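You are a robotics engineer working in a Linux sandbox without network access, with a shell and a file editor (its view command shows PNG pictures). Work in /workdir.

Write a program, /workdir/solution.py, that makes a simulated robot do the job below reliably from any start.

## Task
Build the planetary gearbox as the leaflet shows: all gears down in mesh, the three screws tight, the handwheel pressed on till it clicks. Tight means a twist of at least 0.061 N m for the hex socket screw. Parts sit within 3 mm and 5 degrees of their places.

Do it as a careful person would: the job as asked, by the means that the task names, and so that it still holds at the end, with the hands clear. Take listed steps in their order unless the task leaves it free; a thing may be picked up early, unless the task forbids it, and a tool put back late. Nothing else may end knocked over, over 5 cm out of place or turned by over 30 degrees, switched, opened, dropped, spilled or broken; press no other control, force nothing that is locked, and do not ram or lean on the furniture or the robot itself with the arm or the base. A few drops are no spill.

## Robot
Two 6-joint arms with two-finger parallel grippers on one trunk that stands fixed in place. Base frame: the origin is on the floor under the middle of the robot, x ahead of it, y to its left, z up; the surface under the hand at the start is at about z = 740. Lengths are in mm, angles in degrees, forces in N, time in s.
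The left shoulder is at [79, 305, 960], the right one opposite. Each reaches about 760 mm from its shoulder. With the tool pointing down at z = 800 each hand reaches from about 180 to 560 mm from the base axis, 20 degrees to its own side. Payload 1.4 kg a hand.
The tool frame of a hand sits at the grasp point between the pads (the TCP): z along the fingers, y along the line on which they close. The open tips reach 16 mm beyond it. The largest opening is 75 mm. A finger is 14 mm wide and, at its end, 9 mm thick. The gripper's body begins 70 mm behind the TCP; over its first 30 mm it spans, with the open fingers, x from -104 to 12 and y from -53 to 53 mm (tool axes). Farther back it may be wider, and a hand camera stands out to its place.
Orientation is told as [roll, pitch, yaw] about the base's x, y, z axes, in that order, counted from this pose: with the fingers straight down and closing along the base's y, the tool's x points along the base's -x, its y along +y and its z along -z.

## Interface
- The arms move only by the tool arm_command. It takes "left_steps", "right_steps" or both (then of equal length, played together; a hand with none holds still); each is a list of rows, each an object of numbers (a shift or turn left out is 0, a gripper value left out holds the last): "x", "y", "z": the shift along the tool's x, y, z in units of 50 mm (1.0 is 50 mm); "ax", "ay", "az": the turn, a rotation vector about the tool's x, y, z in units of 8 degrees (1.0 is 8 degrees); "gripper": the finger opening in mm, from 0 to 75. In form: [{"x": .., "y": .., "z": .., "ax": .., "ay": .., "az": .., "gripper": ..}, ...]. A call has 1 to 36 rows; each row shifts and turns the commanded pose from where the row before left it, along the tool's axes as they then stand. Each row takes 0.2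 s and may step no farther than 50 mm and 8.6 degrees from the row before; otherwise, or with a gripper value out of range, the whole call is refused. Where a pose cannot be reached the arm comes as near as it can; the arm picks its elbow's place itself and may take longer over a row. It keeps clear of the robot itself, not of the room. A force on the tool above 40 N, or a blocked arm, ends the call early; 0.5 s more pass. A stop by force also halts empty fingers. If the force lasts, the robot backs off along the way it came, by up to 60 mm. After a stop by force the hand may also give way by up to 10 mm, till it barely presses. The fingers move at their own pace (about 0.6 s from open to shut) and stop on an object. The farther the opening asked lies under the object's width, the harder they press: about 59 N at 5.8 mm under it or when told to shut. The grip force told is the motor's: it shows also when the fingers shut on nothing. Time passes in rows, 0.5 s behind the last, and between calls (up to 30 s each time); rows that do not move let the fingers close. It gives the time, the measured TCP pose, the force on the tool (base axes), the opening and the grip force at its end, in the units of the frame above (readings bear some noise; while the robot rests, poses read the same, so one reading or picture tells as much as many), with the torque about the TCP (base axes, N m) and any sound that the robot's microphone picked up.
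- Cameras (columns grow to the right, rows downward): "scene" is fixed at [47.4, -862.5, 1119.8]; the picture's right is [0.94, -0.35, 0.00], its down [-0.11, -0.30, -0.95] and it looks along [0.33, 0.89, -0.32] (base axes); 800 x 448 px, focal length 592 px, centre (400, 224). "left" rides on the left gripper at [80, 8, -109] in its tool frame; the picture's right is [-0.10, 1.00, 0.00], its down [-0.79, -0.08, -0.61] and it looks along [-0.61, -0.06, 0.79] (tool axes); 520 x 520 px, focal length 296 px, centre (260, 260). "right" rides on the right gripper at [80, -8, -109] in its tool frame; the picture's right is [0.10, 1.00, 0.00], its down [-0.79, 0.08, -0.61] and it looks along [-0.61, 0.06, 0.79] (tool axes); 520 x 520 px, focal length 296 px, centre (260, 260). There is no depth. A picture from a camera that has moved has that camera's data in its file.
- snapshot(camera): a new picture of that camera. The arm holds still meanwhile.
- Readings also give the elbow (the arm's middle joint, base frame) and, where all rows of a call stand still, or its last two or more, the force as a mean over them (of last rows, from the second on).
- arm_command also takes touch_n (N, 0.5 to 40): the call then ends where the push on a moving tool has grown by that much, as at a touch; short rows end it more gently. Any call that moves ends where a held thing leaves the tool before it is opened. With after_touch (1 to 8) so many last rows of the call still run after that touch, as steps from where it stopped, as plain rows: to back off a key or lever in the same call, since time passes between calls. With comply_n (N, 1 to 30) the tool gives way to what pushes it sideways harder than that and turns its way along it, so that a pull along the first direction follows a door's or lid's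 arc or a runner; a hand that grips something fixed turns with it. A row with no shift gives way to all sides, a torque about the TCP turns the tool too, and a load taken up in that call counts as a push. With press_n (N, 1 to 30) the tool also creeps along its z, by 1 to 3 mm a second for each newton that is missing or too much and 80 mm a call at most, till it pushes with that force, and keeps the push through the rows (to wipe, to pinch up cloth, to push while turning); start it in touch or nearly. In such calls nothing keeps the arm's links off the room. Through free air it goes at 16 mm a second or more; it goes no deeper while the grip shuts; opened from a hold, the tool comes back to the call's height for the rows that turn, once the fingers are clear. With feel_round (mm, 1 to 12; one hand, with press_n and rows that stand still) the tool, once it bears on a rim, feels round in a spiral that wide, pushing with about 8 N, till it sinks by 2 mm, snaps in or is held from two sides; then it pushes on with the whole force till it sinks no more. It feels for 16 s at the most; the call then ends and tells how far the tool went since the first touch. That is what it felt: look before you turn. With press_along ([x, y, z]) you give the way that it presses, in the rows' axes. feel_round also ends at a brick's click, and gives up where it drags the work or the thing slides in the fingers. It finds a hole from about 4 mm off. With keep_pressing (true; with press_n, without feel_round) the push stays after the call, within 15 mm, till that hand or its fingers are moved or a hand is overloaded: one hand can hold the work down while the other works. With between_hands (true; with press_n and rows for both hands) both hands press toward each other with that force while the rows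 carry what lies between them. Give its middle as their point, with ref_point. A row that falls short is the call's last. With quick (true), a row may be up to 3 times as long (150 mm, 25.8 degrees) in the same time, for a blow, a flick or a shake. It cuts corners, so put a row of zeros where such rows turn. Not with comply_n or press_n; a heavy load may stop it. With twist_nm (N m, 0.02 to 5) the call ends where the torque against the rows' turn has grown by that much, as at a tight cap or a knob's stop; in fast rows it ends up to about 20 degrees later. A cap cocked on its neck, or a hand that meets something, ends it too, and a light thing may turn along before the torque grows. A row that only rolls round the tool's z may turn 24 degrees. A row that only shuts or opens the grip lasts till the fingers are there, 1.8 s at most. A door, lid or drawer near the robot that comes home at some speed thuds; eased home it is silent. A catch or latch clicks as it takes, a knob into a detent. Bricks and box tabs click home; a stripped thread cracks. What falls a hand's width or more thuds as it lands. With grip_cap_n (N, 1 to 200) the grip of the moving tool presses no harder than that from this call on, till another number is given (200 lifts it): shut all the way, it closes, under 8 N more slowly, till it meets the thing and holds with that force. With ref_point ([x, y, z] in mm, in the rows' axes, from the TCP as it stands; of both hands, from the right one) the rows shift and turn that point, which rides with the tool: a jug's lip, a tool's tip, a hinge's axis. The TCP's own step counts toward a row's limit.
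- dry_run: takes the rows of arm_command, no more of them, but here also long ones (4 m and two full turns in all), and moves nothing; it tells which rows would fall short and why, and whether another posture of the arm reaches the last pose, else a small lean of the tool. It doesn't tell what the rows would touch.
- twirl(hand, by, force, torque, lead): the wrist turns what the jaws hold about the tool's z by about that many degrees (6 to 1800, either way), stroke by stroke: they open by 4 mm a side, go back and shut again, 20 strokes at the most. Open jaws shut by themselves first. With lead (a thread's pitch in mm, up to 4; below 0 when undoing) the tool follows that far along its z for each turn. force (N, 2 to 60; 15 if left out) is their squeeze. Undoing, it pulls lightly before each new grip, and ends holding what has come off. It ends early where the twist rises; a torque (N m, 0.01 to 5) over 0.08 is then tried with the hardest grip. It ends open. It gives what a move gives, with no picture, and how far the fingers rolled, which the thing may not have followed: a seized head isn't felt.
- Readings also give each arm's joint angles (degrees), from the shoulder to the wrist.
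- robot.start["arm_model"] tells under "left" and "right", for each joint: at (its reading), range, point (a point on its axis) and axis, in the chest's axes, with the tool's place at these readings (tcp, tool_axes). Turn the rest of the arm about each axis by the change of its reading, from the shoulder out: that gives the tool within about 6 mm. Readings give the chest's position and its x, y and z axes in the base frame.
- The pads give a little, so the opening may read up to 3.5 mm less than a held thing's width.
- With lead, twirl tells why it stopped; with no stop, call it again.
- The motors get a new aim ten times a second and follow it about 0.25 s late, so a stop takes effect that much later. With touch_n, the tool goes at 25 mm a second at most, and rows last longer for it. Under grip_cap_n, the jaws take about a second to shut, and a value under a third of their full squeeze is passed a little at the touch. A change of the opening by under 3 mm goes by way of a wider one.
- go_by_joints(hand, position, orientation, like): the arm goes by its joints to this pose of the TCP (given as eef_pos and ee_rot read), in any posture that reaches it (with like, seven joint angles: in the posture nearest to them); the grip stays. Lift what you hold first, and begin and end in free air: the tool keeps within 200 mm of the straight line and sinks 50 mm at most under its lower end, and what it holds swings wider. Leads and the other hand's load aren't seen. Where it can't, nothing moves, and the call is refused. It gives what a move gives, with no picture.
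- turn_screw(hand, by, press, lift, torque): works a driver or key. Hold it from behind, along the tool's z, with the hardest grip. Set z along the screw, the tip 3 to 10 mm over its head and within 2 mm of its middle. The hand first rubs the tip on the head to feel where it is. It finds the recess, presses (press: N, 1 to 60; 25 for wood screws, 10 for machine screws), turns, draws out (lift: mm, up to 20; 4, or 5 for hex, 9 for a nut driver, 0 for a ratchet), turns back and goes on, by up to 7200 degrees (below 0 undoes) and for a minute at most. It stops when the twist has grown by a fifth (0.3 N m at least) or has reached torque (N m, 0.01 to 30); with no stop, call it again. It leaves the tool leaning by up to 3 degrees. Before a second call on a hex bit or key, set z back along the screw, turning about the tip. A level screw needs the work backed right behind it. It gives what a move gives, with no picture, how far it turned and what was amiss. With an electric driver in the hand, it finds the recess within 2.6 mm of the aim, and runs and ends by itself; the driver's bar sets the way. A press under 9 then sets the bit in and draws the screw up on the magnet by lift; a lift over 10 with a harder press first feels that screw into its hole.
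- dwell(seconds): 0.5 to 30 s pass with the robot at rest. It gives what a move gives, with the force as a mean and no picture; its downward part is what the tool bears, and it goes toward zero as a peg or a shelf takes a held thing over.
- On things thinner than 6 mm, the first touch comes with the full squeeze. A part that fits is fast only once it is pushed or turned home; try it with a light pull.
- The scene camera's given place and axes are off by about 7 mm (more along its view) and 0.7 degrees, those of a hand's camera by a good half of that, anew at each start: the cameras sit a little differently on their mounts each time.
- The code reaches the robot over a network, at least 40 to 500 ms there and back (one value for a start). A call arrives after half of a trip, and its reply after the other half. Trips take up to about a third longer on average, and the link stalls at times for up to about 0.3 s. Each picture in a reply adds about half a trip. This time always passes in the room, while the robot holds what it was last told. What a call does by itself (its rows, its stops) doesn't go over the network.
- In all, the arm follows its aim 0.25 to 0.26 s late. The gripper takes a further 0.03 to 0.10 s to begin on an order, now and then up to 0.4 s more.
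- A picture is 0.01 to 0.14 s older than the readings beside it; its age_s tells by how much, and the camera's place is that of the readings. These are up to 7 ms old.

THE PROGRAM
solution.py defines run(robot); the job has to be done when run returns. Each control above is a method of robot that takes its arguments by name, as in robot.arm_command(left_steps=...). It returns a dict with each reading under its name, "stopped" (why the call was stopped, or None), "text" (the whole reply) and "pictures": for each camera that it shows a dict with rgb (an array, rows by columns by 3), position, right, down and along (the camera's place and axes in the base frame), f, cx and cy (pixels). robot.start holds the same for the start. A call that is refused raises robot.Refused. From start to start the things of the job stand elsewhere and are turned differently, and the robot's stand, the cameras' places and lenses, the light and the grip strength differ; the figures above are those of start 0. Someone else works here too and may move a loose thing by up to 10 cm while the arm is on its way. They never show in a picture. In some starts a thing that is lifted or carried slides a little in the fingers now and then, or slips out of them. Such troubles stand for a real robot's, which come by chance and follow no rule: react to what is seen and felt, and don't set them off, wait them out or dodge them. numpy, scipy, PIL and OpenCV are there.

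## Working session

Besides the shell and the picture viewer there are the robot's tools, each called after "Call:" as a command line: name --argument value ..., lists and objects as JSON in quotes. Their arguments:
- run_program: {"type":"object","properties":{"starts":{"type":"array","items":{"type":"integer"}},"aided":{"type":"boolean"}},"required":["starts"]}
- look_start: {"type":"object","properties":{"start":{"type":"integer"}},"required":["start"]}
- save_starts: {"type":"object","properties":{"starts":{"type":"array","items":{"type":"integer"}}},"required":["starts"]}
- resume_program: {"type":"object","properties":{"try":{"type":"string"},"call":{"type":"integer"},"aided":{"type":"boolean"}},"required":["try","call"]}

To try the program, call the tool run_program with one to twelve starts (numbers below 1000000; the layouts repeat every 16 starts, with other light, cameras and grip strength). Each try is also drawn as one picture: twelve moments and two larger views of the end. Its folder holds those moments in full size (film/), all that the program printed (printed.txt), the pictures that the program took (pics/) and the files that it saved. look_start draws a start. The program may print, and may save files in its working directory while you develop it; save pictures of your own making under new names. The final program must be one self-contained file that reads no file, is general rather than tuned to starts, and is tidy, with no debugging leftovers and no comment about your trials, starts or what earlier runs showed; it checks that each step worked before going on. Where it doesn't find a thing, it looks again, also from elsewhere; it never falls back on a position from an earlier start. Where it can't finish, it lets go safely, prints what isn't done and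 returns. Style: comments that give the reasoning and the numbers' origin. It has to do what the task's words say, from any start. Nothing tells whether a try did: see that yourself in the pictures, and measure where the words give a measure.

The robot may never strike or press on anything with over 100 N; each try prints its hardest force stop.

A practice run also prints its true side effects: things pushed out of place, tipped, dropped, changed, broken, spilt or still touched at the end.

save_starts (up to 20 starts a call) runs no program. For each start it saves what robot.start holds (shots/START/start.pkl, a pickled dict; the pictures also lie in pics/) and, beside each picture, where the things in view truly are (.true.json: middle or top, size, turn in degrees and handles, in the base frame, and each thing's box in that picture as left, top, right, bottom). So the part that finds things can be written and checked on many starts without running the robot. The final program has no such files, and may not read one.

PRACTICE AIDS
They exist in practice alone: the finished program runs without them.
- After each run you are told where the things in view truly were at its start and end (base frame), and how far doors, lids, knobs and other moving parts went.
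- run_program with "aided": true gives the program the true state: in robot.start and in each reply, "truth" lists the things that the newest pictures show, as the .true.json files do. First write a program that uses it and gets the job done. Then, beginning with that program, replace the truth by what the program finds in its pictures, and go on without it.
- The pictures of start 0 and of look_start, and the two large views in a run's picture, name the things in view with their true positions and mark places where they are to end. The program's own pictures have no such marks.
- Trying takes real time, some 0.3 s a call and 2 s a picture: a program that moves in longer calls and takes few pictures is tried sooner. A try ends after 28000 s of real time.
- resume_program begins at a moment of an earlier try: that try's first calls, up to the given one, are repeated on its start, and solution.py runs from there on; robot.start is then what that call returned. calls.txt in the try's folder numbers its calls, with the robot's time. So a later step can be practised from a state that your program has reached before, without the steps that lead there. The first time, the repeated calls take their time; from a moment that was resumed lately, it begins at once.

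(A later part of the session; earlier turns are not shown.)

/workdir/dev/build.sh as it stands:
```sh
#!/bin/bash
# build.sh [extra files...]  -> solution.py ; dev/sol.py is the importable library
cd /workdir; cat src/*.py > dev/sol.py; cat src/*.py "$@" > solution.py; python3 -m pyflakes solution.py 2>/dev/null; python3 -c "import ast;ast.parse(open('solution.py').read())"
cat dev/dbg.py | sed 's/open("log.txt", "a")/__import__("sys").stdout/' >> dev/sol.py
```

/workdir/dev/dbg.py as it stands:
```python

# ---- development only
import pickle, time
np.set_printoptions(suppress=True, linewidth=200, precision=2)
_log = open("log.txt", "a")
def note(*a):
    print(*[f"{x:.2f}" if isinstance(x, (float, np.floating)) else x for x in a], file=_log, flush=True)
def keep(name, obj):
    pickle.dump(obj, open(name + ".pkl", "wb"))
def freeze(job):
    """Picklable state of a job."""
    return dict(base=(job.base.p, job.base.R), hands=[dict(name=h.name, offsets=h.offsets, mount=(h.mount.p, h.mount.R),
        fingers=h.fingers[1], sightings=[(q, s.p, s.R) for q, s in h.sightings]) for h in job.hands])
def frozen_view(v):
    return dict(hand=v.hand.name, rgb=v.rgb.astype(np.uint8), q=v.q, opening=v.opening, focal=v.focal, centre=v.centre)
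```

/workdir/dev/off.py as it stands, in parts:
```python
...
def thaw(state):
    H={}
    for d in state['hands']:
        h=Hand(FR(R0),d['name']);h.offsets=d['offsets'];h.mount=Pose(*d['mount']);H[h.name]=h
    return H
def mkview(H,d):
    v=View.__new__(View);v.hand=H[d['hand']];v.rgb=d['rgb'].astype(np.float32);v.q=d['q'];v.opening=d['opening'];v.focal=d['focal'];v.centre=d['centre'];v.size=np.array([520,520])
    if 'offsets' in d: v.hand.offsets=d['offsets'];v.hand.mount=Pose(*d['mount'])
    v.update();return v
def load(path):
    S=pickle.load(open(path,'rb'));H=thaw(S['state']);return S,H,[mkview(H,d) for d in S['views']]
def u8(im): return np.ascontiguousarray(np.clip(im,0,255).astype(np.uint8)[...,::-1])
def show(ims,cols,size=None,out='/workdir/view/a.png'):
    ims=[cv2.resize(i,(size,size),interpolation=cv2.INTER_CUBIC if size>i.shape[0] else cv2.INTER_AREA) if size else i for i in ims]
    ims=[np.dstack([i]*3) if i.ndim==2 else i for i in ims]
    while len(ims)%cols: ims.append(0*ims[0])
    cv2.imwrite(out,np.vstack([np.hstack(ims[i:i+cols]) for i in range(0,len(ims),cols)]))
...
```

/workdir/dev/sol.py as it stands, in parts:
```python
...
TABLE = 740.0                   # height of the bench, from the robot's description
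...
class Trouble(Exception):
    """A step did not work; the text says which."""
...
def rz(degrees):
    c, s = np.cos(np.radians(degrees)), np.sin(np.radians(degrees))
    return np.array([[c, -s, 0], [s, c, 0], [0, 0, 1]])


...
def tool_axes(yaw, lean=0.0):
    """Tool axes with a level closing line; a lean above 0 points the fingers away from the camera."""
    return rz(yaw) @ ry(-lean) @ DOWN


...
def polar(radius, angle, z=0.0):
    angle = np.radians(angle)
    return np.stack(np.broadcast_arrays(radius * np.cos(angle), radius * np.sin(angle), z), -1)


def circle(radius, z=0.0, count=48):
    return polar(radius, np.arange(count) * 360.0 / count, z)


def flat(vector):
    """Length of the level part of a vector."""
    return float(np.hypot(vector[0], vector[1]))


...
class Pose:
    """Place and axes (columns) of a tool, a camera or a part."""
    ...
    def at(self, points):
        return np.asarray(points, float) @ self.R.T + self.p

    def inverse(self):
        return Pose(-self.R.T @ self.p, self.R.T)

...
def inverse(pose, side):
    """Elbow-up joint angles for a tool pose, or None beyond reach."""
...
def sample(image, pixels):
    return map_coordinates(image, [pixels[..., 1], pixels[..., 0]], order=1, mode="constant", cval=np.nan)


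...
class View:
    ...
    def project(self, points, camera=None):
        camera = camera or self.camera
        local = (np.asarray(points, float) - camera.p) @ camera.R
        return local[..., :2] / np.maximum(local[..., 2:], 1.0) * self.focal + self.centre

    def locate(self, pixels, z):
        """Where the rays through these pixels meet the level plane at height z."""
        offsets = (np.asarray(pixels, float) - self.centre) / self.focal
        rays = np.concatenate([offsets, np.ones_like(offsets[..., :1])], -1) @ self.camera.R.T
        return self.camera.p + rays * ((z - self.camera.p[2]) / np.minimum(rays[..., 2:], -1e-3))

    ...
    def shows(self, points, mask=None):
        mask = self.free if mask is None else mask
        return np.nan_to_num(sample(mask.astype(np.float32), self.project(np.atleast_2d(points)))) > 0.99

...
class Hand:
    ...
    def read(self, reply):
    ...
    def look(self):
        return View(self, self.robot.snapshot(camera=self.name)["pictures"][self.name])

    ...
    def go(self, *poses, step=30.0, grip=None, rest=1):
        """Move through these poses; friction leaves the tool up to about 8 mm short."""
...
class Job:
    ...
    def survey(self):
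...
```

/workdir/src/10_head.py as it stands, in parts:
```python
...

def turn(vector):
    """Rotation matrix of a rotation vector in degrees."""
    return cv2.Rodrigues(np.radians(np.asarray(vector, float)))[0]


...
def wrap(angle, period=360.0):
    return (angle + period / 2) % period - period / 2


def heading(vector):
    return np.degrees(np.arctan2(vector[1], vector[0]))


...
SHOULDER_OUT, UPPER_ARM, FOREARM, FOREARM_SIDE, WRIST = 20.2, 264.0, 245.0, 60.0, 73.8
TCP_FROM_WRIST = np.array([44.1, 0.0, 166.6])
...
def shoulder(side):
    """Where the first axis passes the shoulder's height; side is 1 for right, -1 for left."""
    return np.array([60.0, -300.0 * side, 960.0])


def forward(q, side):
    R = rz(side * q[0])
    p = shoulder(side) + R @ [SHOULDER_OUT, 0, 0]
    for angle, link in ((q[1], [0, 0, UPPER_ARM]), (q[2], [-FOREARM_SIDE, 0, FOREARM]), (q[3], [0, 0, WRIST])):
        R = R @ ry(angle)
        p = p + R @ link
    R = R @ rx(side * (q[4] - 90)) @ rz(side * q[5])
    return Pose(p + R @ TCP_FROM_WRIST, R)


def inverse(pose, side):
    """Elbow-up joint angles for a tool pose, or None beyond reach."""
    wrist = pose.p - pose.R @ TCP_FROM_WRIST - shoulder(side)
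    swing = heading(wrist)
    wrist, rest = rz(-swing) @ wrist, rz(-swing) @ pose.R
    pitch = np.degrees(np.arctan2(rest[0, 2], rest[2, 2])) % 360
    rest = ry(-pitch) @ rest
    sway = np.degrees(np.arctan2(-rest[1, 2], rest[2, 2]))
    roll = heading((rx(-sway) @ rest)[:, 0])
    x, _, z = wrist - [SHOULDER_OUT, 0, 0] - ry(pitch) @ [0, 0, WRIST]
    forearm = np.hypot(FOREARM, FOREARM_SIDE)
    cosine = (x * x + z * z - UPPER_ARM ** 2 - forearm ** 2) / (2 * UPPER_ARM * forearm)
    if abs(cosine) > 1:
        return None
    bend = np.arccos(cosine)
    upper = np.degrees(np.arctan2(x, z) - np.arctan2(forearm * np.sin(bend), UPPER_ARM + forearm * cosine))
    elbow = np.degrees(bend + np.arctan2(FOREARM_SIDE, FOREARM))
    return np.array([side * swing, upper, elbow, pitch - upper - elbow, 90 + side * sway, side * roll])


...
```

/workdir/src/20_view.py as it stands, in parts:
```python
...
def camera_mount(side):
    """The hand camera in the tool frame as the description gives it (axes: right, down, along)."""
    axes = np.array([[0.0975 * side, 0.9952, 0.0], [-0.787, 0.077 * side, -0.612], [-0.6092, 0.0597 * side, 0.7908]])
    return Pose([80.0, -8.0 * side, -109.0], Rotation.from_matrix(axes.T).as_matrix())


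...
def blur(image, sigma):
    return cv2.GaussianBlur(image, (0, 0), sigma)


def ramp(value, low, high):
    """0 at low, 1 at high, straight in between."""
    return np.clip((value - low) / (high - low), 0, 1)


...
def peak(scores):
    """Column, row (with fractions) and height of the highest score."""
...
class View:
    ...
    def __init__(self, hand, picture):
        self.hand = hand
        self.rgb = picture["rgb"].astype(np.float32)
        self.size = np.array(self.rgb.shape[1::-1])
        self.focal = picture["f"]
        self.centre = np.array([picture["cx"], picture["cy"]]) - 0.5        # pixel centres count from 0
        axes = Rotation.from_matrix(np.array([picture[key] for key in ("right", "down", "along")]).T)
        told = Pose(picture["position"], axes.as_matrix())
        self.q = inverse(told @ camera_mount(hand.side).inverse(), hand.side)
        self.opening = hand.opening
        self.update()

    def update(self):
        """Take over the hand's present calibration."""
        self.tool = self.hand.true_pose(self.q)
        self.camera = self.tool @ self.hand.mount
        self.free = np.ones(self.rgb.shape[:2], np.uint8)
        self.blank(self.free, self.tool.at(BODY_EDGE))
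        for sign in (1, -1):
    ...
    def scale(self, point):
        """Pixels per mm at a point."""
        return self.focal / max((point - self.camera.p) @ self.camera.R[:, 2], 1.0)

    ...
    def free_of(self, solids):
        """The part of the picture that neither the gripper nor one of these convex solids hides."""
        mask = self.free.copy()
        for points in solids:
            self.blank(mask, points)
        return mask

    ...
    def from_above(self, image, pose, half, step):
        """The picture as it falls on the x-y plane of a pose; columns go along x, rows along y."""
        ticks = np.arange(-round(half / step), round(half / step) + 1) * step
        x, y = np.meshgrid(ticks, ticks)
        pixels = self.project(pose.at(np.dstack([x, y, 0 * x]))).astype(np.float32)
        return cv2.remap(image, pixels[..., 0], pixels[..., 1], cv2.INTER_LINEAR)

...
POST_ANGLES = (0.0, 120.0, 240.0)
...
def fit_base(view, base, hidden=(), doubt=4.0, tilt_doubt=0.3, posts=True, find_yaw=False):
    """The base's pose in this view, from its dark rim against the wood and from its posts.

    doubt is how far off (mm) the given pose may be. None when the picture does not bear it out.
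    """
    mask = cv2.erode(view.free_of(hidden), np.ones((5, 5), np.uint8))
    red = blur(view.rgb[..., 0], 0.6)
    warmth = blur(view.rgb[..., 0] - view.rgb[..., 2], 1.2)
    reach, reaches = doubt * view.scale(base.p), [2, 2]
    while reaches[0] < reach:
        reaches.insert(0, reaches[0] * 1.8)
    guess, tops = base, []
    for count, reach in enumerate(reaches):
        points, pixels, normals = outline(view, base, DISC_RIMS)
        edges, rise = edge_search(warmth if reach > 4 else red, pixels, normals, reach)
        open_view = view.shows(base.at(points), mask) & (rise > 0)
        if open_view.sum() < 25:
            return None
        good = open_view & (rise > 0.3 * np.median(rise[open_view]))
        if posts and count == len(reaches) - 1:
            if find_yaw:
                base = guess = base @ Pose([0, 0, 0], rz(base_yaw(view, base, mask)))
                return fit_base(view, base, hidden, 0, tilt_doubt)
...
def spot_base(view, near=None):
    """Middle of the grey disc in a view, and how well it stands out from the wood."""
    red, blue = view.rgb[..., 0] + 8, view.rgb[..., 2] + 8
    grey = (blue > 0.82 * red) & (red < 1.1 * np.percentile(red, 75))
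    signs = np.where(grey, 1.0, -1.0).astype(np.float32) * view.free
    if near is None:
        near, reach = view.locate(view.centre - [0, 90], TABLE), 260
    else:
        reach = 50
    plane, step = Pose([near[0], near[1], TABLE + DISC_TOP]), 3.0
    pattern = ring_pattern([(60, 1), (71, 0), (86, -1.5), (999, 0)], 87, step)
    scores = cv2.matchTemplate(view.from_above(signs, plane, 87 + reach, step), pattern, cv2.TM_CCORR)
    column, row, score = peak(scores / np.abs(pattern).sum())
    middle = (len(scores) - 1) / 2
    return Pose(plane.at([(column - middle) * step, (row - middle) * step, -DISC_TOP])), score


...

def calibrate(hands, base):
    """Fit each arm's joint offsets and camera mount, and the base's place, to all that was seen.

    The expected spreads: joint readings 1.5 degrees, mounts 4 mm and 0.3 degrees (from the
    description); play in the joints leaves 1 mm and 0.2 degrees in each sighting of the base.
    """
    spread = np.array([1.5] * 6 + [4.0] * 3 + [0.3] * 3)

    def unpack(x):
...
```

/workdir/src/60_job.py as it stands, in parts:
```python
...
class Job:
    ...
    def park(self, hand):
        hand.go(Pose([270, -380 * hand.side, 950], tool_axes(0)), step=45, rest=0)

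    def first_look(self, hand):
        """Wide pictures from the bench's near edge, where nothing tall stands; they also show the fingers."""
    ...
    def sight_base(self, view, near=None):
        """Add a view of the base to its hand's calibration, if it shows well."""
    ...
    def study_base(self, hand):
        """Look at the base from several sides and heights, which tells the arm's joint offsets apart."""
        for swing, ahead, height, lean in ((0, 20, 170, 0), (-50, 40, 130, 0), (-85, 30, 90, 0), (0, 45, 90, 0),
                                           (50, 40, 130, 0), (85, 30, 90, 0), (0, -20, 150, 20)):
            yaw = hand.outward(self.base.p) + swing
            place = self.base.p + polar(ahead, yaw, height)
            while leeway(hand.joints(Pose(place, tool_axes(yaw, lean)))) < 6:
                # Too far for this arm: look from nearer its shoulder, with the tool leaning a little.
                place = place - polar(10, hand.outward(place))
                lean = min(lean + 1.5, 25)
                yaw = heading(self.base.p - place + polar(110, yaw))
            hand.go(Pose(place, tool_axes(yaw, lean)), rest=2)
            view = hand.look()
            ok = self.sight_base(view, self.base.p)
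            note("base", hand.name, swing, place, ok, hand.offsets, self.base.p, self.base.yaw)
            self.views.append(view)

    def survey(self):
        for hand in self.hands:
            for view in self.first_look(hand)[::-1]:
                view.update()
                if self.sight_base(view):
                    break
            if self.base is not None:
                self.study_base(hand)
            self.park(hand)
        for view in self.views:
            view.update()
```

View /workdir/view/a.png

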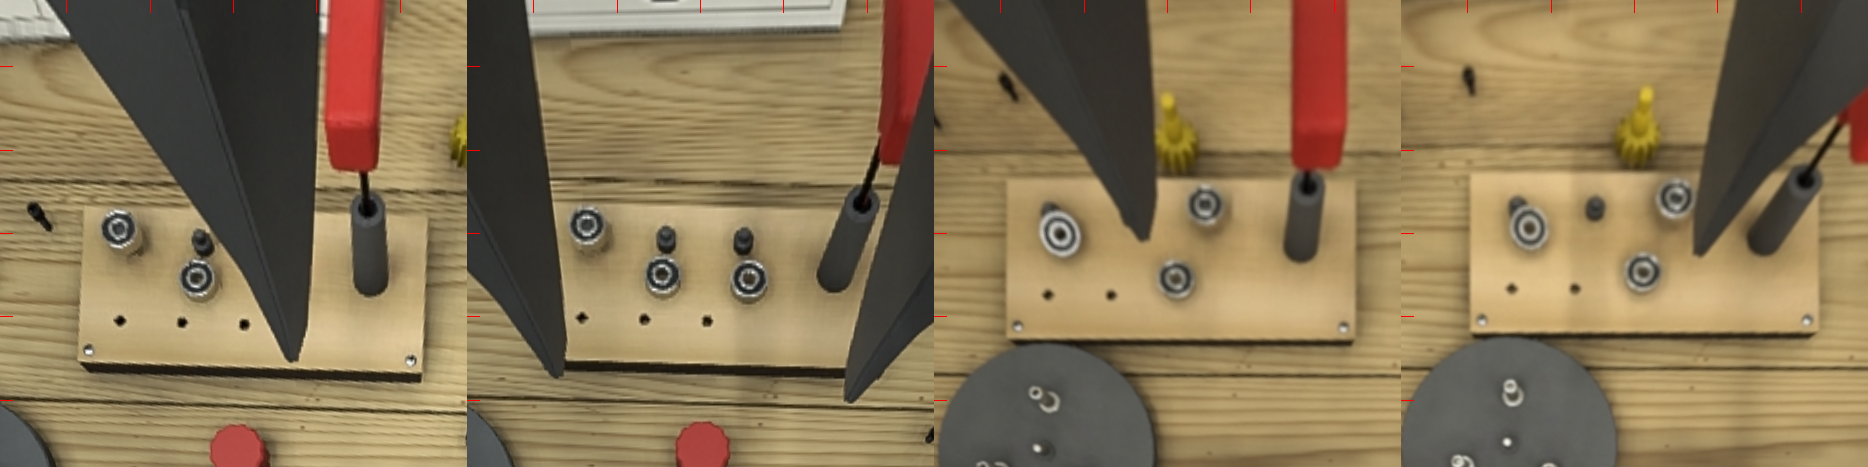

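```bash
cd /workdir
cat > src/30_parts.py <<'E'

# ---------------------------------------------------------------- the parts
# Sizes were measured in close pictures. A part's own frame lies in the middle of its underside;
# its x goes through a tooth (through a gap of the ring, along an arm of the keeper).

def disc(radius, x=0.0, y=0.0):
    return circle(radius, 0, 40)[:, :2] + [x, y]


def box(x0, x1, y0, y1):
    return np.array([[x0, y0], [x1, y0], [x1, y1], [x0, y1]], float)


def toothed(count, flank):
    """Outline of a gear; flank lists (radius, half width) from a tooth's foot to its tip."""
    radii, widths = np.array(flank, float).T
    angles = np.degrees(widths / radii)
    angles = np.concatenate([-angles, angles[::-1]]) + np.arange(count)[:, None] * 360.0 / count
    return polar(np.concatenate([radii, radii[::-1]]), angles)[..., :2].reshape(-1, 2)


def three_arms(length, half_width):
    end = polar(half_width, np.arange(-90, 91, 15.0))[:, :2] + [length - half_width, 0]
    arm = np.vstack([end, polar(half_width / np.sin(np.radians(60)), 60.0)[:2]])
    return np.vstack([arm @ rz(angle)[:2, :2].T for angle in POST_ANGLES])


def channels(rgb, sigma=0.6):
    return np.moveaxis(blur(rgb, sigma) + 6, -1, 0)


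def blue(rgb):
    r, g, b = channels(rgb)
    return np.maximum(b - 0.7 * r - 0.5 * g, 0)


def yellow(rgb):
    r, g, b = channels(rgb)
    return np.maximum(np.minimum(g, 1.8 * r - g) - 1.7 * b, 0) * ramp(g / r, 0.64, 0.74)


def orange(rgb):
    r, g, b = channels(rgb)
    return np.maximum(r - 0.9 * g - 0.6 * b, 0) * ramp(g / r, 0.8, 0.7) * ramp(b / g, 0.9, 0.75)


def red(rgb):
    r, g, b = channels(rgb)
    return np.maximum(r - 1.6 * g, 0) * ramp(b / g, 0.65, 0.8)


def white(rgb):
    r, g, b = channels(rgb)
    return np.maximum(np.minimum(r, 3 * b - 2 * r), 0)


def bright(rgb):
    r, g, b = channels(rgb, 0.4)
    return (g + b) / 2


def dark(rgb):
    """How much darker a spot is than what lies round it."""
    r = channels(rgb, 0.4)[0]
    return 1 - r / cv2.morphologyEx(blur(r, 1.0), cv2.MORPH_CLOSE, np.ones((25, 25), np.uint8))


class Kind:
    """A kind of part: a stack of prisms (bottom, top, outlines, shade of the side, shade of the top)."""

    def __init__(self, name, count, tint, layers, period=0.0, margin=3.0, fine=0.25):
        self.name, self.count, self.tint, self.layers = name, count, tint, layers
        self.period = period            # the turn after which it looks the same; 0 if it is round
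        self.margin, self.fine = margin, fine
        self.height = max(layer[1] for layer in layers)
        self.radius = max(np.linalg.norm(layer[2][0], axis=1).max() for layer in layers)

    def hull(self, pose, grown=0.0):
        rims = [circle(np.linalg.norm(outlines[0], axis=1).max() + grown, z, 16)
                for bottom, top, outlines, _, _ in self.layers for z in (bottom, top)]
        return pose.at(np.vstack(rims))

    def draw(self, eye, yaw, half, step):
        """Shades and support of the part, as a camera at eye casts it on the plane at its mid-height."""
        size = 2 * round(half / step) + 1
        shades, support = np.zeros((2, 2 * size, 2 * size), np.uint8)
        slope = flat(eye) / max(eye[2] - self.height, 1.0)
        for bottom, top, outlines, side, face in self.layers:
            outlines = [points @ rz(yaw)[:2, :2].T for points in outlines]
            for z in np.linspace(bottom, top, 1 + int(np.ceil((top - bottom) * slope / max(step, 0.5)))):
                grow = (eye[2] - self.height / 2) / (eye[2] - z)
                cast = [np.rint((((points - eye[:2]) * grow + eye[:2]) * 2 / step + size - 0.5) * 16).astype(np.int32)
                        for points in outlines]
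                cv2.fillPoly(shades, cast, int(250 * (face if z == top else side)), shift=4)
                cv2.fillPoly(support, cast, 1, shift=4)
        shades = cv2.resize(shades.astype(np.float32) / 250, (size, size), interpolation=cv2.INTER_AREA)
        support = cv2.distanceTransform(1 - support[::2, ::2], cv2.DIST_L2, 3) <= self.margin / step
        return shades, support.astype(np.float32)

    def match(self, view, image, mask, pose, reach, step, yaws):
        """The best of the poses near this one, by correlation over what is not hidden."""
        eye = pose.inverse().at(view.camera.p)
        plane = pose @ Pose([0, 0, self.height / 2])
        half = self.radius + self.margin + 1 + self.height / 2 * min(flat(eye) / max(eye[2] - self.height, 1), 3)
        wide = (round(half / step) + round(reach / step) + 1) * step
        patch = view.from_above(image, plane, wide, step)
        seen = (view.from_above(mask, plane, wide, step) > 0.99).astype(np.float32)
        patch = patch * seen / max(float((patch * seen).max()), 1e-6)

        def total(a, b):
            return cv2.matchTemplate(a, b, cv2.TM_CCORR)
        results = []
        for yaw in yaws:
            shades, support = self.draw(eye, yaw, half, step)
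            shades = blur(shades, 0.9 / view.scale(pose.p) / step) * support
            n, both = total(seen, support) + 1e-3, total(patch, shades)
            found, wanted = total(patch, support), total(seen, shades)
            spread = (total(patch * patch, support) - found ** 2 / n) * (total(seen, shades ** 2) - wanted ** 2 / n)
            share = wanted / shades.sum()
            scores = (both - found * wanted / n) / np.sqrt(np.maximum(spread, 0) + (0.004 * n) ** 2) * (share > 0.2)
            column, row, score = peak(scores)
            results.append((score, column, row, share[round(row), round(column)], yaw))
        best = int(np.argmax([result[0] for result in results]))
        score, column, row, share, yaw = results[best]
        if 0 < best < len(yaws) - 1:
            a, c = results[best - 1][0], results[best + 1][0]
            yaw += (yaws[1] - yaws[0]) * 0.5 * (a - c) / min(a - 2 * score + c, -1e-9)
        middle = (len(scores) - 1) / 2
        pose = pose @ Pose([(column - middle) * step, (row - middle) * step, 0], rz(yaw))
        pose.score, pose.share = score, float(share)
        return pose

    def fit(self, view, pose, reach=6.0, hidden=(), any_yaw=True, coarse=False):
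        """The part's pose in a view, sought in the plane of the given one; with .score and visible .share."""
        image, mask = view.tinted(self.tint), view.free_of(hidden).astype(np.float32)
        step = max(0.8 / view.scale(pose.p), self.radius / 60, reach / 60)
        count = int(np.ceil(np.radians(self.period) * self.radius / max(2 * step, 1.2))) if any_yaw else 0
        count = min(count, 20)
        yaws = np.arange(count) * self.period / count if count > 1 else [0.0]
        pose = self.match(view, image, mask, pose, reach, step, yaws)
        if coarse:
            return pose
        notch = self.period / count if count > 1 else min(self.period / 6, 3.0)
        for spread in (notch, notch / 2):
            pose = self.match(view, image, mask, pose, 2 * step, self.fine, [-spread, 0, spread] if notch else [0.0])
        return pose


PLANET = Kind("planet", 3, blue, [
    (0, 14, [toothed(18, [(15.4, 1.7), (18, 1.35), (19.6, 0.7)]), disc(7)], 0.55, 1)], period=20)
SUN = Kind("sun gear", 1, yellow, [
    (0, 14, [toothed(12, [(9.4, 1.5), (12, 1.35), (13.6, 0.65)])], 0.55, 1),
    (14, 28, [disc(5)], 0.7, 1), (28, 38, [disc(4)], 0.7, 1)], period=30)
RING = Kind("ring gear", 1, orange, [
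    (0, 15, [disc(57), toothed(48, [(46.4, 2.3), (48, 1.75), (50.5, 0.85)])], 0.45, 1)], period=7.5, fine=0.4)
KEEPER = Kind("keeper", 1, white, [
    (0, 8, [three_arms(55, 7), disc(5.5)] + [disc(2.75, *polar(30, a)[:2]) for a in POST_ANGLES], 0.5, 1)],
    period=120, fine=0.3)
HANDWHEEL = Kind("handwheel", 1, red, [(0, 16, [disc(16.5)], 0.6, 1)])
BEARING = Kind("bearing", 3, bright, [
    (7, 7, [disc(11)], 1, 1), (7, 7, [disc(9.2)], 0.1, 0.1), (7, 7, [disc(6)], 1, 1), (7, 7, [disc(4)], 0.4, 0.4)],
    margin=0, fine=0.2)
SCREW = Kind("screw", 3, dark, [(0, 10, [disc(2.5)], 1, 1), (10, 15, [disc(4)], 1, 0.9)], fine=0.2)
E
python3 - <<'E'
import re
s=open('/workdir/src/20_view.py').read()
s=s.replace('''        self.opening = hand.opening
        self.update()
''','''        self.opening = hand.opening
        self.tints = {}
        self.update()

    def tinted(self, tint):
        if tint not in self.tints:
            self.tints[tint] = tint(self.rgb).astype(np.float32)
        return self.tints[tint]
''')
s=s.replace("    red = blur(view.rgb[..., 0], 0.6)","    reds = blur(view.rgb[..., 0], 0.6)").replace("warmth if reach > 4 else red,","warmth if reach > 4 else reds,")
s=s.replace('''    red, blue = view.rgb[..., 0] + 8, view.rgb[..., 2] + 8
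    grey = (blue > 0.82 * red) & (red < 1.1 * np.percentile(red, 75))''','''    r, b = view.rgb[..., 0] + 8, view.rgb[..., 2] + 8
    grey = (b > 0.82 * r) & (r < 1.1 * np.percentile(r, 75))''')
open('/workdir/src/20_view.py','w').write(s)
E
sed -i "s/v.size=np.array(\[520,520\])/v.size=np.array([520,520]);v.tints={}/" dev/off.py; dev/build.sh; cd dev; cat > t6.py <<'E'
from off import *
ims=[]
for s,i in((0,3),(8,2),(25,3)):
    S,H,V=load(f'/workdir/runs/008_start{s}/survey.pkl');v=V[i]
    ims.append(u8(v.rgb)[::-1,::-1])
    a=np.dstack([red(v.rgb)*3+orange(v.rgb)*2+yellow(v.rgb)*3,yellow(v.rgb)*3+orange(v.rgb)*1.2,blue(v.rgb)*5]);ims.append(u8(a)[::-1,::-1])
    ims.append(u8(np.dstack([white(v.rgb)]*3))[::-1,::-1]);ims.append(u8(np.dstack([dark(v.rgb)*255]*3))[::-1,::-1])
show(ims,4,400)
E
python3 t6.py
```

```text
(no output)
```

View /workdir/view/a.png

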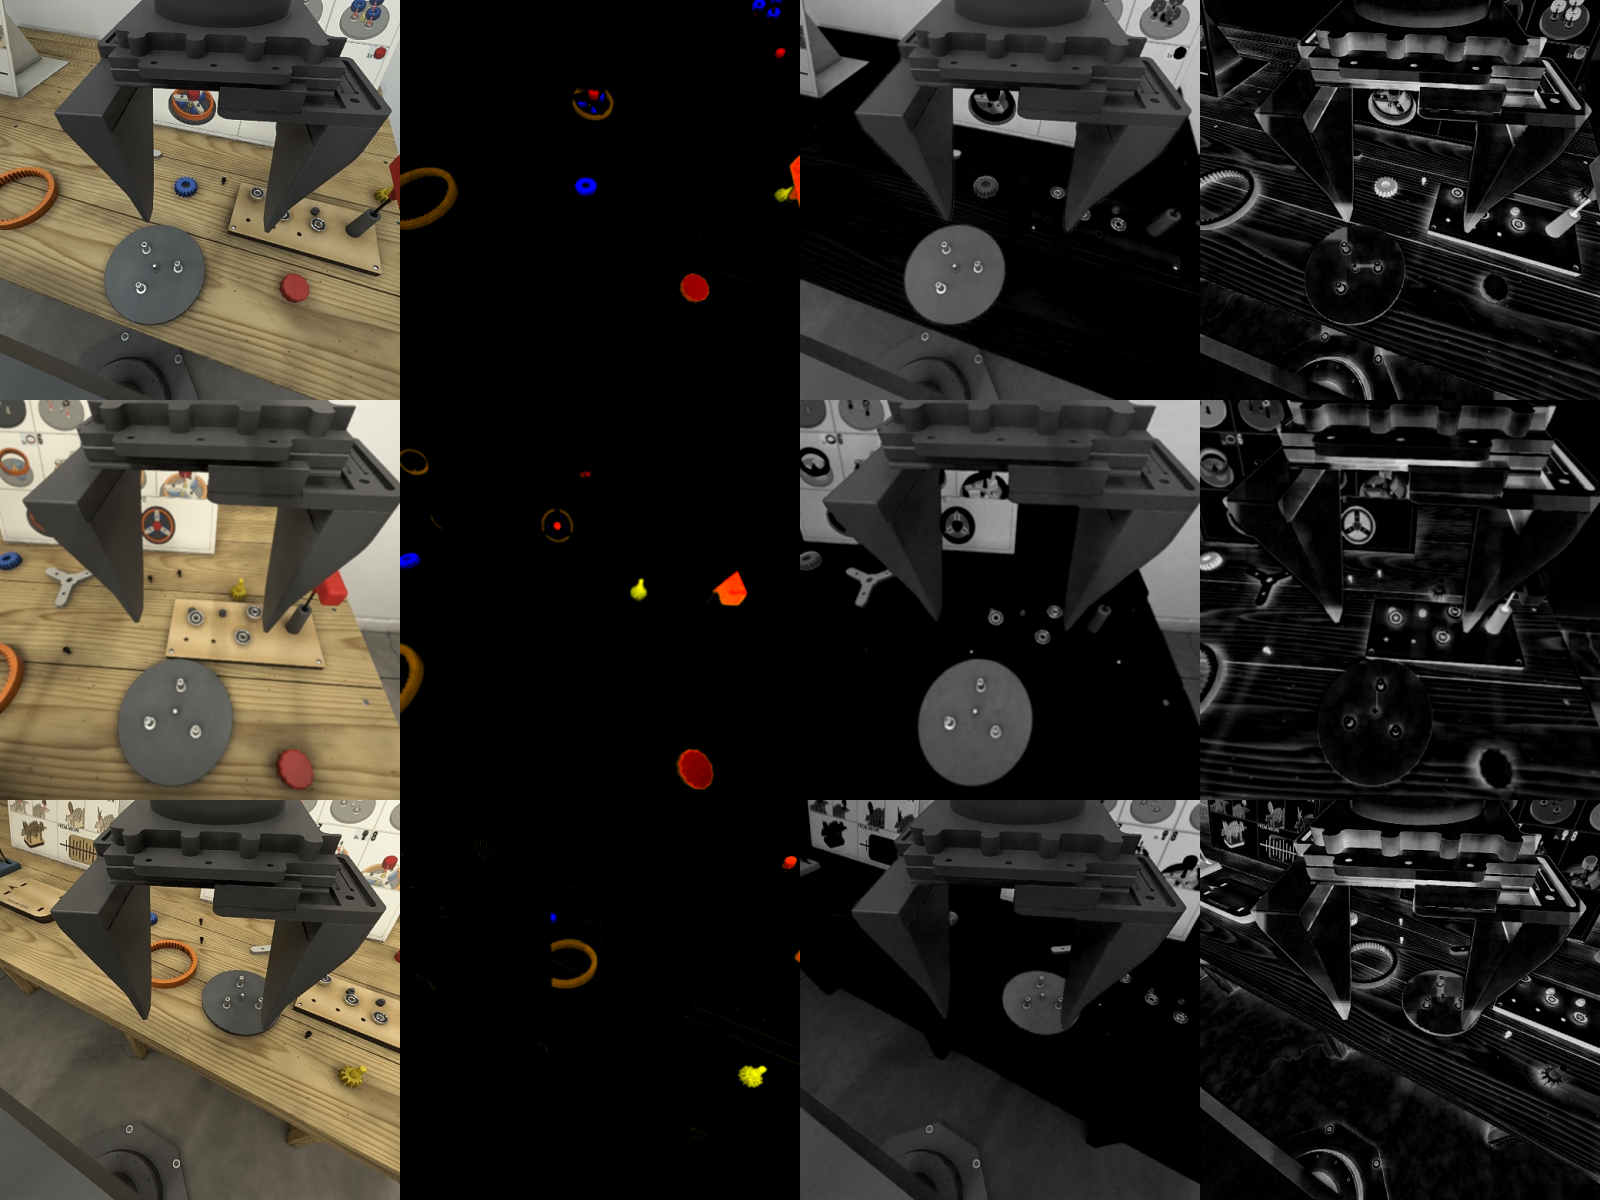

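```bash
cd /workdir && cat >> src/30_parts.py <<'E'
PARTS = (BEARING, SUN, PLANET, RING, KEEPER, SCREW, HANDWHEEL)

# The board that carries the bearings and the key's holder; its frame lies on the bench under the key.
BOARD_TOP, HOLDER_TOP, HANDLE_BOTTOM, HANDLE_TOP = 12.0, 60.0, 108.0, 135.0
PEGS = [(15.0, 47.0 + 50 * k) for k in range(3)]
HANDLE = Kind("key", 1, red, [(0, HANDLE_TOP - HANDLE_BOTTOM, [box(-36, 36, -10, 10)], 0.7, 1)], period=180, fine=1.0)
BOARD = Kind("board", 1, dark, [
    (0, BOARD_TOP, [box(-55, 41, -34, 174)], 1, 0),
    (BOARD_TOP, BOARD_TOP, [disc(2.8, -30, 72 + 37.5 * k) for k in range(3)], 1, 1),
    (BOARD_TOP, 18, [disc(6, *peg) for peg in PEGS], 0.8, 0.8),
    (18, 25, [disc(3.5, *peg) for peg in PEGS], 0.8, 0.8),
    (BOARD_TOP, HOLDER_TOP, [disc(10.5)], 0.7, 0.7)], period=360, fine=1.0)


def wood(rgb):
    r, g, b = channels(rgb, 1.0)
    return (b < 0.86 * g) & (b > 0.42 * g) & (g > 0.72 * r) & (g < r)


def blobs(mask):
    """Middle, area and longest extent (pixels) of each patch in a mask."""
    _, _, stats, middles = cv2.connectedComponentsWithStats(mask.astype(np.uint8))
    return zip(middles[1:], stats[1:, 4], stats[1:, 2:4].max(1))


def hunches(view, kind, z):
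    """Places where a patch of the right colour and size suggests a part that stands at height z."""
    image = view.tinted(kind.tint) * view.free
    if kind is BEARING:
        mask = cv2.morphologyEx((view.tinted(white) > 25).astype(np.uint8), cv2.MORPH_CLOSE, np.ones((5, 5)))
        mask = (mask > 0) & (view.free > 0)
    elif kind is SCREW:
        mask = (image > 0.55) & (view.tinted(white) < 60)
    elif kind is KEEPER:
        mask = image > 0.7 * np.median(view.rgb[..., 0][view.tinted(wood) > 0])
    else:
        mask = image > 12
    for middle, area, extent in blobs(mask):
        place = view.locate(middle, z + kind.height / 2)
        size = view.scale(place) * np.hypot(2 * kind.radius, kind.height)
        if 0.4 * size < extent < 1.7 * size and area > 0.03 * size ** 2 and flat(place - view.camera.p) < 620:
            yield Pose([place[0], place[1], z])


def wood_around(view, kind, pose):
    """The share of wood in what lies round a part; the leaflet's drawings have none."""
    around = pose.at(np.vstack([circle(kind.radius + gap, 0) for gap in (6, 12)]))
    open_view = view.shows(around, view.free_of([kind.hull(pose, 2)]))
    return np.mean(sample(view.tinted(wood), view.project(around[open_view]))) if open_view.sum() > 8 else 0.0


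def sightings(view, kind, z):
    """The parts of one kind that a view shows, roughly."""
    found = []
    for guess in hunches(view, kind, z):
        pose = kind.fit(view, guess, 0.8 * kind.radius + 2, coarse=True)
        if pose.score > 0.6 and pose.share > 0.45 and (kind is HANDLE or wood_around(view, kind, pose) > 0.4):
            pose.weight = (pose.score - 0.5) * pose.share * min(view.scale(pose.p), 1.0)
            found.append(pose)
    return found


def agree(poses, within):
    """Merge sightings of the same thing; those that most pictures bear out come first."""
    groups = []
    for pose in sorted(poses, key=lambda pose: -pose.weight):
        group = next((group for group in groups if flat(group[0].p - pose.p) < within), None)
        if group is None:
            groups.append([pose])
        else:
            group.append(pose)
    merged = []
    for group in groups:
        weights = np.array([pose.weight for pose in group])
        pose = Pose(np.average([pose.p for pose in group], 0, weights ** 2), group[0].R)
        pose.weight, pose.count = weights.sum(), len(group)
        merged.append(pose)
    return sorted(merged, key=lambda pose: -pose.weight)
E
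python3 - <<'E'
s=open('/workdir/src/60_job.py').read()
a=s.index("    def survey(self):")
s=s[:a]+'''    def wide_look(self, hand):
        """Pictures of the bench from above, with shut fingers, which hide less."""
        for x, y, yaw in ((250, 130, 25), (390, 90, 25), (440, 250, 0), (400, 400, -15), (250, 380, -10)):
            hand.go(Pose([x, -y * hand.side, 945], tool_axes(yaw * hand.side, 3)), step=45, grip=0, rest=2)
            self.views.append(hand.look())

    def survey(self):
        for hand in self.hands:
            for view in self.first_look(hand)[::-1]:
                view.update()
                if self.sight_base(view):
                    break
            self.park(hand)
        if self.base is None:
            raise Trouble("the base was not found")
        for hand in self.hands:
            self.study_base(hand)
            self.wide_look(hand)
            self.park(hand)
        for view in self.views:
            view.update()
'''
s=s.replace("hand.go(Pose(place, tool_axes(yaw, lean)), rest=2)","hand.go(Pose(place, tool_axes(yaw, lean)), grip=75, rest=2)")
open('/workdir/src/60_job.py','w').write(s)
E
cd dev; grep -h "^base" ../runs/008_start8/log.txt | cut -c1-110; cd ..; dev/build.sh; cd dev; cat > t7.py <<'E'
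from off import *
for s in(0,8,25):
    S,H,V=load(f'/workdir/runs/008_start{s}/survey.pkl');print('start',s)
    for k in PARTS+(HANDLE,):
        t=time.time();z=TABLE+{BEARING:12,HANDLE:HANDLE_BOTTOM}.get(k,0)
        F=agree([p for v in V for p in sightings(v,k,z)],22)
        print(f'{k.name:9} {time.time()-t:.1f}s',' '.join(f"({p.p[0]:.0f},{p.p[1]:.0f} w{p.weight:.2f} n{p.count})" for p in F[:10]))
E
python3 t7.py
```

```text
base right 0 [ 263.59 -230.57  910.  ] True [ 0.    0.1   0.18 -0.14  0.69  0.15] [ 244.75 -237.82  740.  ] 11
base right -50 [ 278.89 -258.66  870.  ] True [ 0.01 -0.08  0.28  0.21  0.82  0.24] [ 242.51 -239.26  740.  ] 
base right -85 [ 254.43 -266.79  830.  ] True [0.   0.02 0.09 0.39 1.   0.6 ] [ 243.   -239.73  740.  ] 115.41
base right 0 [ 285.74 -225.65  830.  ] True [-0.   -0.35  0.42  0.47  0.92  0.53] [ 241.11 -239.57  740.  ] 11
base right 50 [ 255.8  -202.37  870.  ] False [-0.   -0.35  0.42  0.47  0.92  0.53] [ 241.11 -239.57  740.  ] 
base right 85 [ 234.13 -210.4   830.  ] False [-0.   -0.35  0.42  0.47  0.92  0.53] [ 241.11 -239.57  740.  ] 
base right 0 [ 222.14 -245.9   890.  ] False [-0.   -0.35  0.42  0.47  0.92  0.53] [ 241.11 -239.57  740.  ] 1
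base left 0 [ 218.84 -173.21  910.  ] False [0. 0. 0. 0. 0. 0.] [ 241.11 -239.57  740.  ] 115.47
base left -50 [ 196.03 -187.02  870.  ] True [-0.66  0.89  1.27 -2.63 -1.89 -2.78] [ 242.69 -244.26  740.  ] 1
base left -85 [ 196.38 -188.83  830.  ] True [-0.53  0.76  1.4  -2.68 -1.59 -3.1 ] [ 243.12 -245.26  740.  ] 1
base left 0 [ 228.8 -202.6  830. ] True [-0.09  0.57  1.46 -2.33 -0.88 -2.4 ] [ 242.73 -243.83  740.  ] 115.61
base left 50 [ 246.98 -174.7   870.  ] True [-0.22  0.81  1.29 -2.73 -1.36 -3.77] [ 243.65 -246.45  740.  ] 11
base left 85 [ 247.12 -174.3   830.  ] True [-0.01  0.54  1.56 -2.5  -0.96 -2.93] [ 243.06 -244.55  740.  ] 11
base left 0 [ 233.5  -216.12  890.  ] True [-0.12  0.77  1.29 -2.58 -1.15 -3.23] [ 243.55 -246.01  740.  ] 114
start 0
bearing   1.2s (423,-205 w1.82 n9) (393,-247 w1.39 n8) (389,-299 w0.88 n5)
sun gear  0.5s (480,-413 w0.70 n4)
planet    1.5s (409,-89 w4.94 n15) (356,286 w1.36 n4) (554,220 w0.70 n3)
ring gear 2.0s (315,167 w2.06 n8)
keeper    12.9s (465,36 w1.97 n8)
screw     2.4s (439,-147 w4.43 n12) (463,120 w1.87 n6) (300,-414 w1.61 n5) (420,-254 w1.21 n9) (416,-300 w1.17 n9) (412,393 w0.81 n3) (351,395 w0.75 n3) (406,-73 w0.39 n3) (406,-103 w0.37 n3) (386,534 w0.35 n3)
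handwheel 0.4s (291,-271 w3.79 n10)
key       0.8s (390,-350 w0.32 n1)
start 8
bearing   0.8s (343,-325 w3.11 n14) (369,-259 w1.83 n10) (388,-345 w1.17 n7)
sun gear  0.9s (430,-323 w3.45 n12)
planet    0.7s (306,164 w1.41 n4) (467,98 w1.12 n5) (271,253 w1.05 n3) (272,230 w0.19 n1) (280,-528 w0.17 n2)
ring gear 1.8s (256,15 w1.68 n6)
keeper    10.9s (435,-34 w1.23 n5)
screw     2.4s (446,-175 w4.36 n12) (462,-222 w4.19 n12) (309,-88 w3.93 n10) (387,-299 w1.87 n11) (387,-253 w1.82 n12) (354,351 w0.62 n2) (294,351 w0.49 n2) (333,483 w0.45 n2) (535,459 w0.39 n3) (375,-398 w0.35 n2)
handwheel 0.3s (200,-374 w2.78 n9) (442,-479 w0.20 n1) (236,-528 w0.09 n1)
key       1.3s (361,-396 w0.50 n2)
start 25
bearing   0.8s (532,-275 w1.31 n5) (488,-363 w1.16 n5) (505,-321 w1.01 n4)
sun gear  1.0s (376,-333 w3.08 n10)
planet    1.0s (445,146 w1.34 n5) (577,236 w0.72 n3) (546,119 w0.66 n4) (551,95 w0.43 n2) (441,163 w0.26 n1) (209,-450 w0.12 n1)
ring gear 3.9s (453,-3 w3.41 n13) (444,20 w0.10 n1)
keeper    9.2s (593,-180 w1.95 n9)
screw     2.5s (540,-34 w5.59 n15) (415,-270 w4.33 n12) (598,-6 w1.82 n5) (533,-327 w0.76 n7) (529,-372 w0.64 n5) (483,461 w0.49 n3) (585,18 w0.49 n2) (468,334 w0.47 n2) (528,331 w0.47 n3) (527,459 w0.37 n2)
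handwheel 0.2s (687,-424 w0.33 n2) (876,-20 w0.16 n1)
key       0.8s 
```

```bash
cd /workdir && python3 - <<'E'
s=open('src/10_head.py').read()
a=s.index("def rx(");b=s.index("def turn(vector)")
s=s[:a]+'''def about(axis, degrees):
    """Rotation matrix about x, y or z (0, 1, 2); for an array of angles, one matrix each."""
    c, s = np.cos(np.radians(degrees)), np.sin(np.radians(degrees))
    i, j = (axis + 1) % 3, (axis + 2) % 3
    R = np.zeros(np.shape(degrees) + (3, 3))
    R[..., axis, axis], R[..., i, i], R[..., j, j], R[..., i, j], R[..., j, i] = 1, c, c, -s, s
    return R


def rx(degrees):
    return about(0, degrees)


def ry(degrees):
    return about(1, degrees)


def rz(degrees):
    return about(2, degrees)


'''+s[b:]
a=s.index("def forward(");b=s.index("def inverse(pose")
s=s[:a]+'''def forward(q, side):
    """The tool's pose at these joint angles; rows of angles give rows of places and axes."""
    q = np.transpose(q)
    R = rz(side * q[0])
    p = shoulder(side) + R @ [SHOULDER_OUT, 0, 0]
    for angle, link in ((q[1], [0, 0, UPPER_ARM]), (q[2], [-FOREARM_SIDE, 0, FOREARM]), (q[3], [0, 0, WRIST])):
        R = R @ ry(angle)
        p = p + R @ link
    R = R @ rx(side * (q[4] - 90)) @ rz(side * q[5])
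    return Pose(p + R @ TCP_FROM_WRIST, R)


'''+s[b:]
open('src/10_head.py','w').write(s)
s=open('src/20_view.py').read()
a=s.index("def calibrate(")
s=s[:a]+'''def calibrate(hands, base, marks=()):
    """Fit each arm's joint offsets and camera mount, and the base's place, to all that was seen.

    marks holds, for each part that several views show, a list of (view, point on the part).
    The expected spreads: joint readings 1.5 degrees, mounts 4 mm and 0.3 degrees (from the
    description); play in the joints leaves 1 mm and 0.2 degrees in each sighting.
    """
    spread = np.tile([1.5] * 6 + [4.0] * 3 + [0.3] * 3, len(hands))
    shown = [(k, view, point) for k, mark in enumerate(marks) for view, point in mark]
    member = np.array([k for k, _, _ in shown], int)
    rays = np.array([view.camera.inverse().at(point) for _, view, point in shown]).reshape(-1, 3)
    heights = np.array([point[2] for _, _, point in shown])
    angles = np.array([view.q for _, view, _ in shown]).reshape(-1, 6)
    sides = np.array([view.hand.side for _, view, _ in shown])
    doubts = 1.0 + (np.linalg.norm(rays, axis=1) / 300) ** 3

    def cameras(hand, q):
        tools = forward(q + hand.offsets, hand.side)
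        return tools.p + tools.R @ hand.mount.p, tools.R @ hand.mount.R

    def unpack(x):
        for k, hand in enumerate(hands):
            own = x[3 + 12 * k:15 + 12 * k]
            hand.offsets, hand.mount = own[:6], camera_mount(hand.side).moved(own[6:9], own[9:])
        return base.moved([x[0], x[1], 0], [0, 0, x[2]])

    def misfit(x):
        moved = unpack(x)
        errors, places = [x[:3] / 100, x[3:] / spread], np.zeros((len(shown), 2))
        for hand in hands:
            view, (points, edges, normals) = hand.fingers
            errors.append(np.sum((view.project(points, hand.mount) - edges) * normals, 1) / 0.5)
            if hand.sightings:
                eyes, axes = cameras(hand, np.array([q for q, _ in hand.sightings]))
                offsets = np.array([seen.p for _, seen in hand.sightings])
                R = moved.R.T @ axes @ np.array([seen.R for _, seen in hand.sightings])
                turned = np.column_stack([R[:, :2, 2] * 57.3, wrap(heading(R[:, :, 0].T), 120)])
                weights = np.minimum(1.0, 200 / np.linalg.norm(offsets, axis=1, keepdims=True))
                errors += [(eyes + np.einsum("nij,nj->ni", axes, offsets) - moved.p) * weights, turned / 0.2 * weights]
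            own = sides == hand.side
            eyes, axes = cameras(hand, angles[own])
            along = np.einsum("nij,nj->ni", axes, rays[own])
            places[own] = (eyes + along * ((heights[own] - eyes[:, 2]) / along[:, 2])[:, None])[:, :2]
        for column in places.T:
            means = np.bincount(member, column / doubts ** 2) / np.bincount(member, 1 / doubts ** 2)
            errors.append((column - means[member]) / doubts)
        return np.concatenate([error.ravel() for error in errors])
    fit = least_squares(misfit, np.zeros(3 + len(spread)), loss="soft_l1", f_scale=1.5, ftol=1e-5)
    return unpack(fit.x)
'''
open('src/20_view.py','w').write(s)
s=open('src/30_parts.py').read()
s=s.replace('''    for guess in hunches(view, kind, z):
        pose = kind.fit(view, guess, 0.8 * kind.radius + 2, coarse=True)
        if pose.score > 0.6 and pose.share > 0.45 and (kind is HANDLE or wood_around(view, kind, pose) > 0.4):
            pose.weight = (pose.score - 0.5) * pose.share * min(view.scale(pose.p), 1.0)
            found.append(pose)
''','''    for guess in hunches(view, kind, z):
        if kind is HANDLE or wood_around(view, kind, guess) > 0.4:
            pose = kind.fit(view, guess, 0.8 * kind.radius + 2, coarse=True)
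            if pose.score > 0.6 and pose.share > 0.45:
                pose.view, pose.weight = view, (pose.score - 0.5) * pose.share * min(view.scale(pose.p), 1.0)
                found.append(pose)
''').replace("pose.weight, pose.count = weights.sum(), len(group)","pose.weight, pose.group = weights.sum(), group")
open('src/30_parts.py','w').write(s)
E
dev/build.sh; cd dev; sed -i 's/H\[h.name\]=h/H[h.name]=h;h.sightings=[(q,Pose(p,R)) for q,p,R in d["sightings"]];h._f=d["fingers"]/' off.py; sed -i 's/^def load(path):/def load(path):\n    S,H,V=_load(path)\n    for h in H.values(): h.fingers=[v for v in V if v.hand is h][0],h._f\n    return S,H,V\ndef _load(path):/' off.py
cat > t7.py <<'E'
from off import *
import json
def truth(s):
    T={}
    for f in glob.glob(f'/workdir/shots/{s%16}/pics/*.true.json'):
        d=json.load(open(f));d=d if isinstance(d,list) else d['things']
        for t in d: T[tuple(t['centre'])]=t
    return list(T.values())
if __name__=='__main__':
  for s in(0,8,25):
    S,H,V=load(f'/workdir/runs/008_start{s}/survey.pkl');print('start',s);base=Pose(*S['state']['base']);TT=np.array([t['centre'][:2] for t in truth(s)])
    for it,within in enumerate((30,15,12)):
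        t=time.time();marks=[];o=''
        for k in (SUN,PLANET,RING,KEEPER,HANDWHEEL,SCREW):
            F=agree([p for v in V for p in sightings(v,k,TABLE)],within)[:k.count]
            marks+=[[(p.view,p.at([0,0,k.height/2])) for p in f.group if p.share>.8] for f in F]
            for f in F:
                d=f.p[:2]-TT;d=d[np.argmin(np.hypot(*d.T))];o+=f" {k.name[:2]}{d[0]:.0f},{d[1]:.0f}({np.median([flat(p.p-f.p) for p in f.group]):.1f})"
        t1=time.time();print(o)
        if it==2: break
        base=calibrate(list(H.values()),base,[m for m in marks if len(m)>1]);[v.update() for v in V]
        print(f' {t1-t:.1f}s {time.time()-t1:.1f}s',base.p,*[h.offsets for h in H.values()])
E
python3 t7.py
```

```text
start 0
 su-30,-12(3.5) pl-13,-11(2.6) pl0,-6(2.0) pl-2,-16(5.1) ri-4,-4(3.1) ke-17,-18(2.8) ha-19,-5(2.2) sc-15,-11(1.9) sc-4,-9(4.2) sc-26,-7(1.5)
 21.8s 1.1s [263.71 -92.27 740.  ] [-1.64 -0.87  2.16  2.83  0.46  3.87] [ 3.16 -0.08  0.3  -0.9   2.69  0.27]
 su-33,-12(1.8) pl-17,-12(2.1) pl-0,-8(1.6) pl-4,-19(3.5) ri-6,-6(2.4) ke-19,-20(2.7) ha-23,-5(1.3) sc-19,-12(1.6) sc-6,-12(2.7) sc-30,-6(1.0)
 17.7s 0.9s [263.71 -92.28 740.  ] [-1.64 -0.87  2.16  2.83  0.46  3.87] [ 3.16 -0.08  0.29 -0.9   2.69  0.27]
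 su-33,-12(1.8) pl-17,-12(2.1) pl-0,-8(1.6) pl-4,-19(3.5) ri-6,-6(2.4) ke-19,-20(2.7) ha-23,-5(1.3) sc-19,-12(1.6) sc-6,-12(2.7) sc-30,-6(1.0)
start 8
 su-4,-7(2.2) pl-2,-1(8.3) pl-8,-2(10.1) pl-1,1(7.4) ri0,-5(4.7) ke-8,-16(4.4) ha-2,-8(2.3) sc-4,-9(2.7) sc-5,-8(2.9) sc-2,-8(2.4)
 15.9s 0.8s [ 242.02 -241.7   740.  ] [-0.7  -0.32  0.36  0.56  0.91  0.59] [-0.26  1.34 -0.31 -0.45 -1.39 -3.63]
 su-6,-3(2.0) pl-2,-1(3.8) pl-1,-1(3.9) pl-7,-2(5.2) ri-2,-2(2.3) ke-9,-14(1.8) ha-3,-4(2.1) sc-6,-5(1.7) sc-6,-5(1.4) sc-3,-5(1.5)
 14.9s 0.9s [ 242.28 -241.61  740.  ] [-0.7  -0.26  0.29  0.58  0.9   0.58] [-0.29  1.33 -0.28 -0.48 -1.38 -3.61]
 su-6,-3(1.9) pl-2,-1(3.9) pl-1,-0(4.0) pl-7,-1(5.2) ri-2,-2(2.2) ke-9,-14(1.8) ha-3,-4(2.0) sc-5,-5(1.8) sc-6,-4(1.4) sc-3,-4(1.5)
start 25
 su-11,-21(2.8) pl10,-18(11.0) pl8,-31(11.1) pl16,-28(6.4) ri5,-24(3.3) ke-11,-34(2.9) ha-6,-45(3.5) sc4,-29(2.4) sc-7,-23(2.1) sc4,-30(5.6)
 13.4s 0.6s [ 435.18 -157.63  740.  ] [-2.5  -0.22  0.67  1.13  1.07 -7.12] [ 2.3   1.5  -2.35 -3.29 -1.41 -2.86]
 su-12,-21(2.0) pl14,-19(6.9) pl20,-27(2.4) pl10,-20(5.7) ri7,-24(2.8) ke-11,-35(2.4) ha-9,-45(3.6) sc5,-30(2.3) sc-7,-24(1.8) sc8,-33(1.5)
 12.7s 0.5s [ 435.17 -157.63  740.  ] [-2.46 -0.25  0.73  1.08  1.12 -7.13] [ 2.34  1.27 -1.9  -3.59 -1.3  -2.74]
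 su-12,-21(2.0) pl16,-22(3.8) pl19,-27(2.5) pl7,-18(5.1) ri7,-24(2.8) ke-11,-34(2.5) ha-9,-45(3.5) sc5,-29(2.0) sc-7,-23(1.7) sc8,-33(1.6)
```

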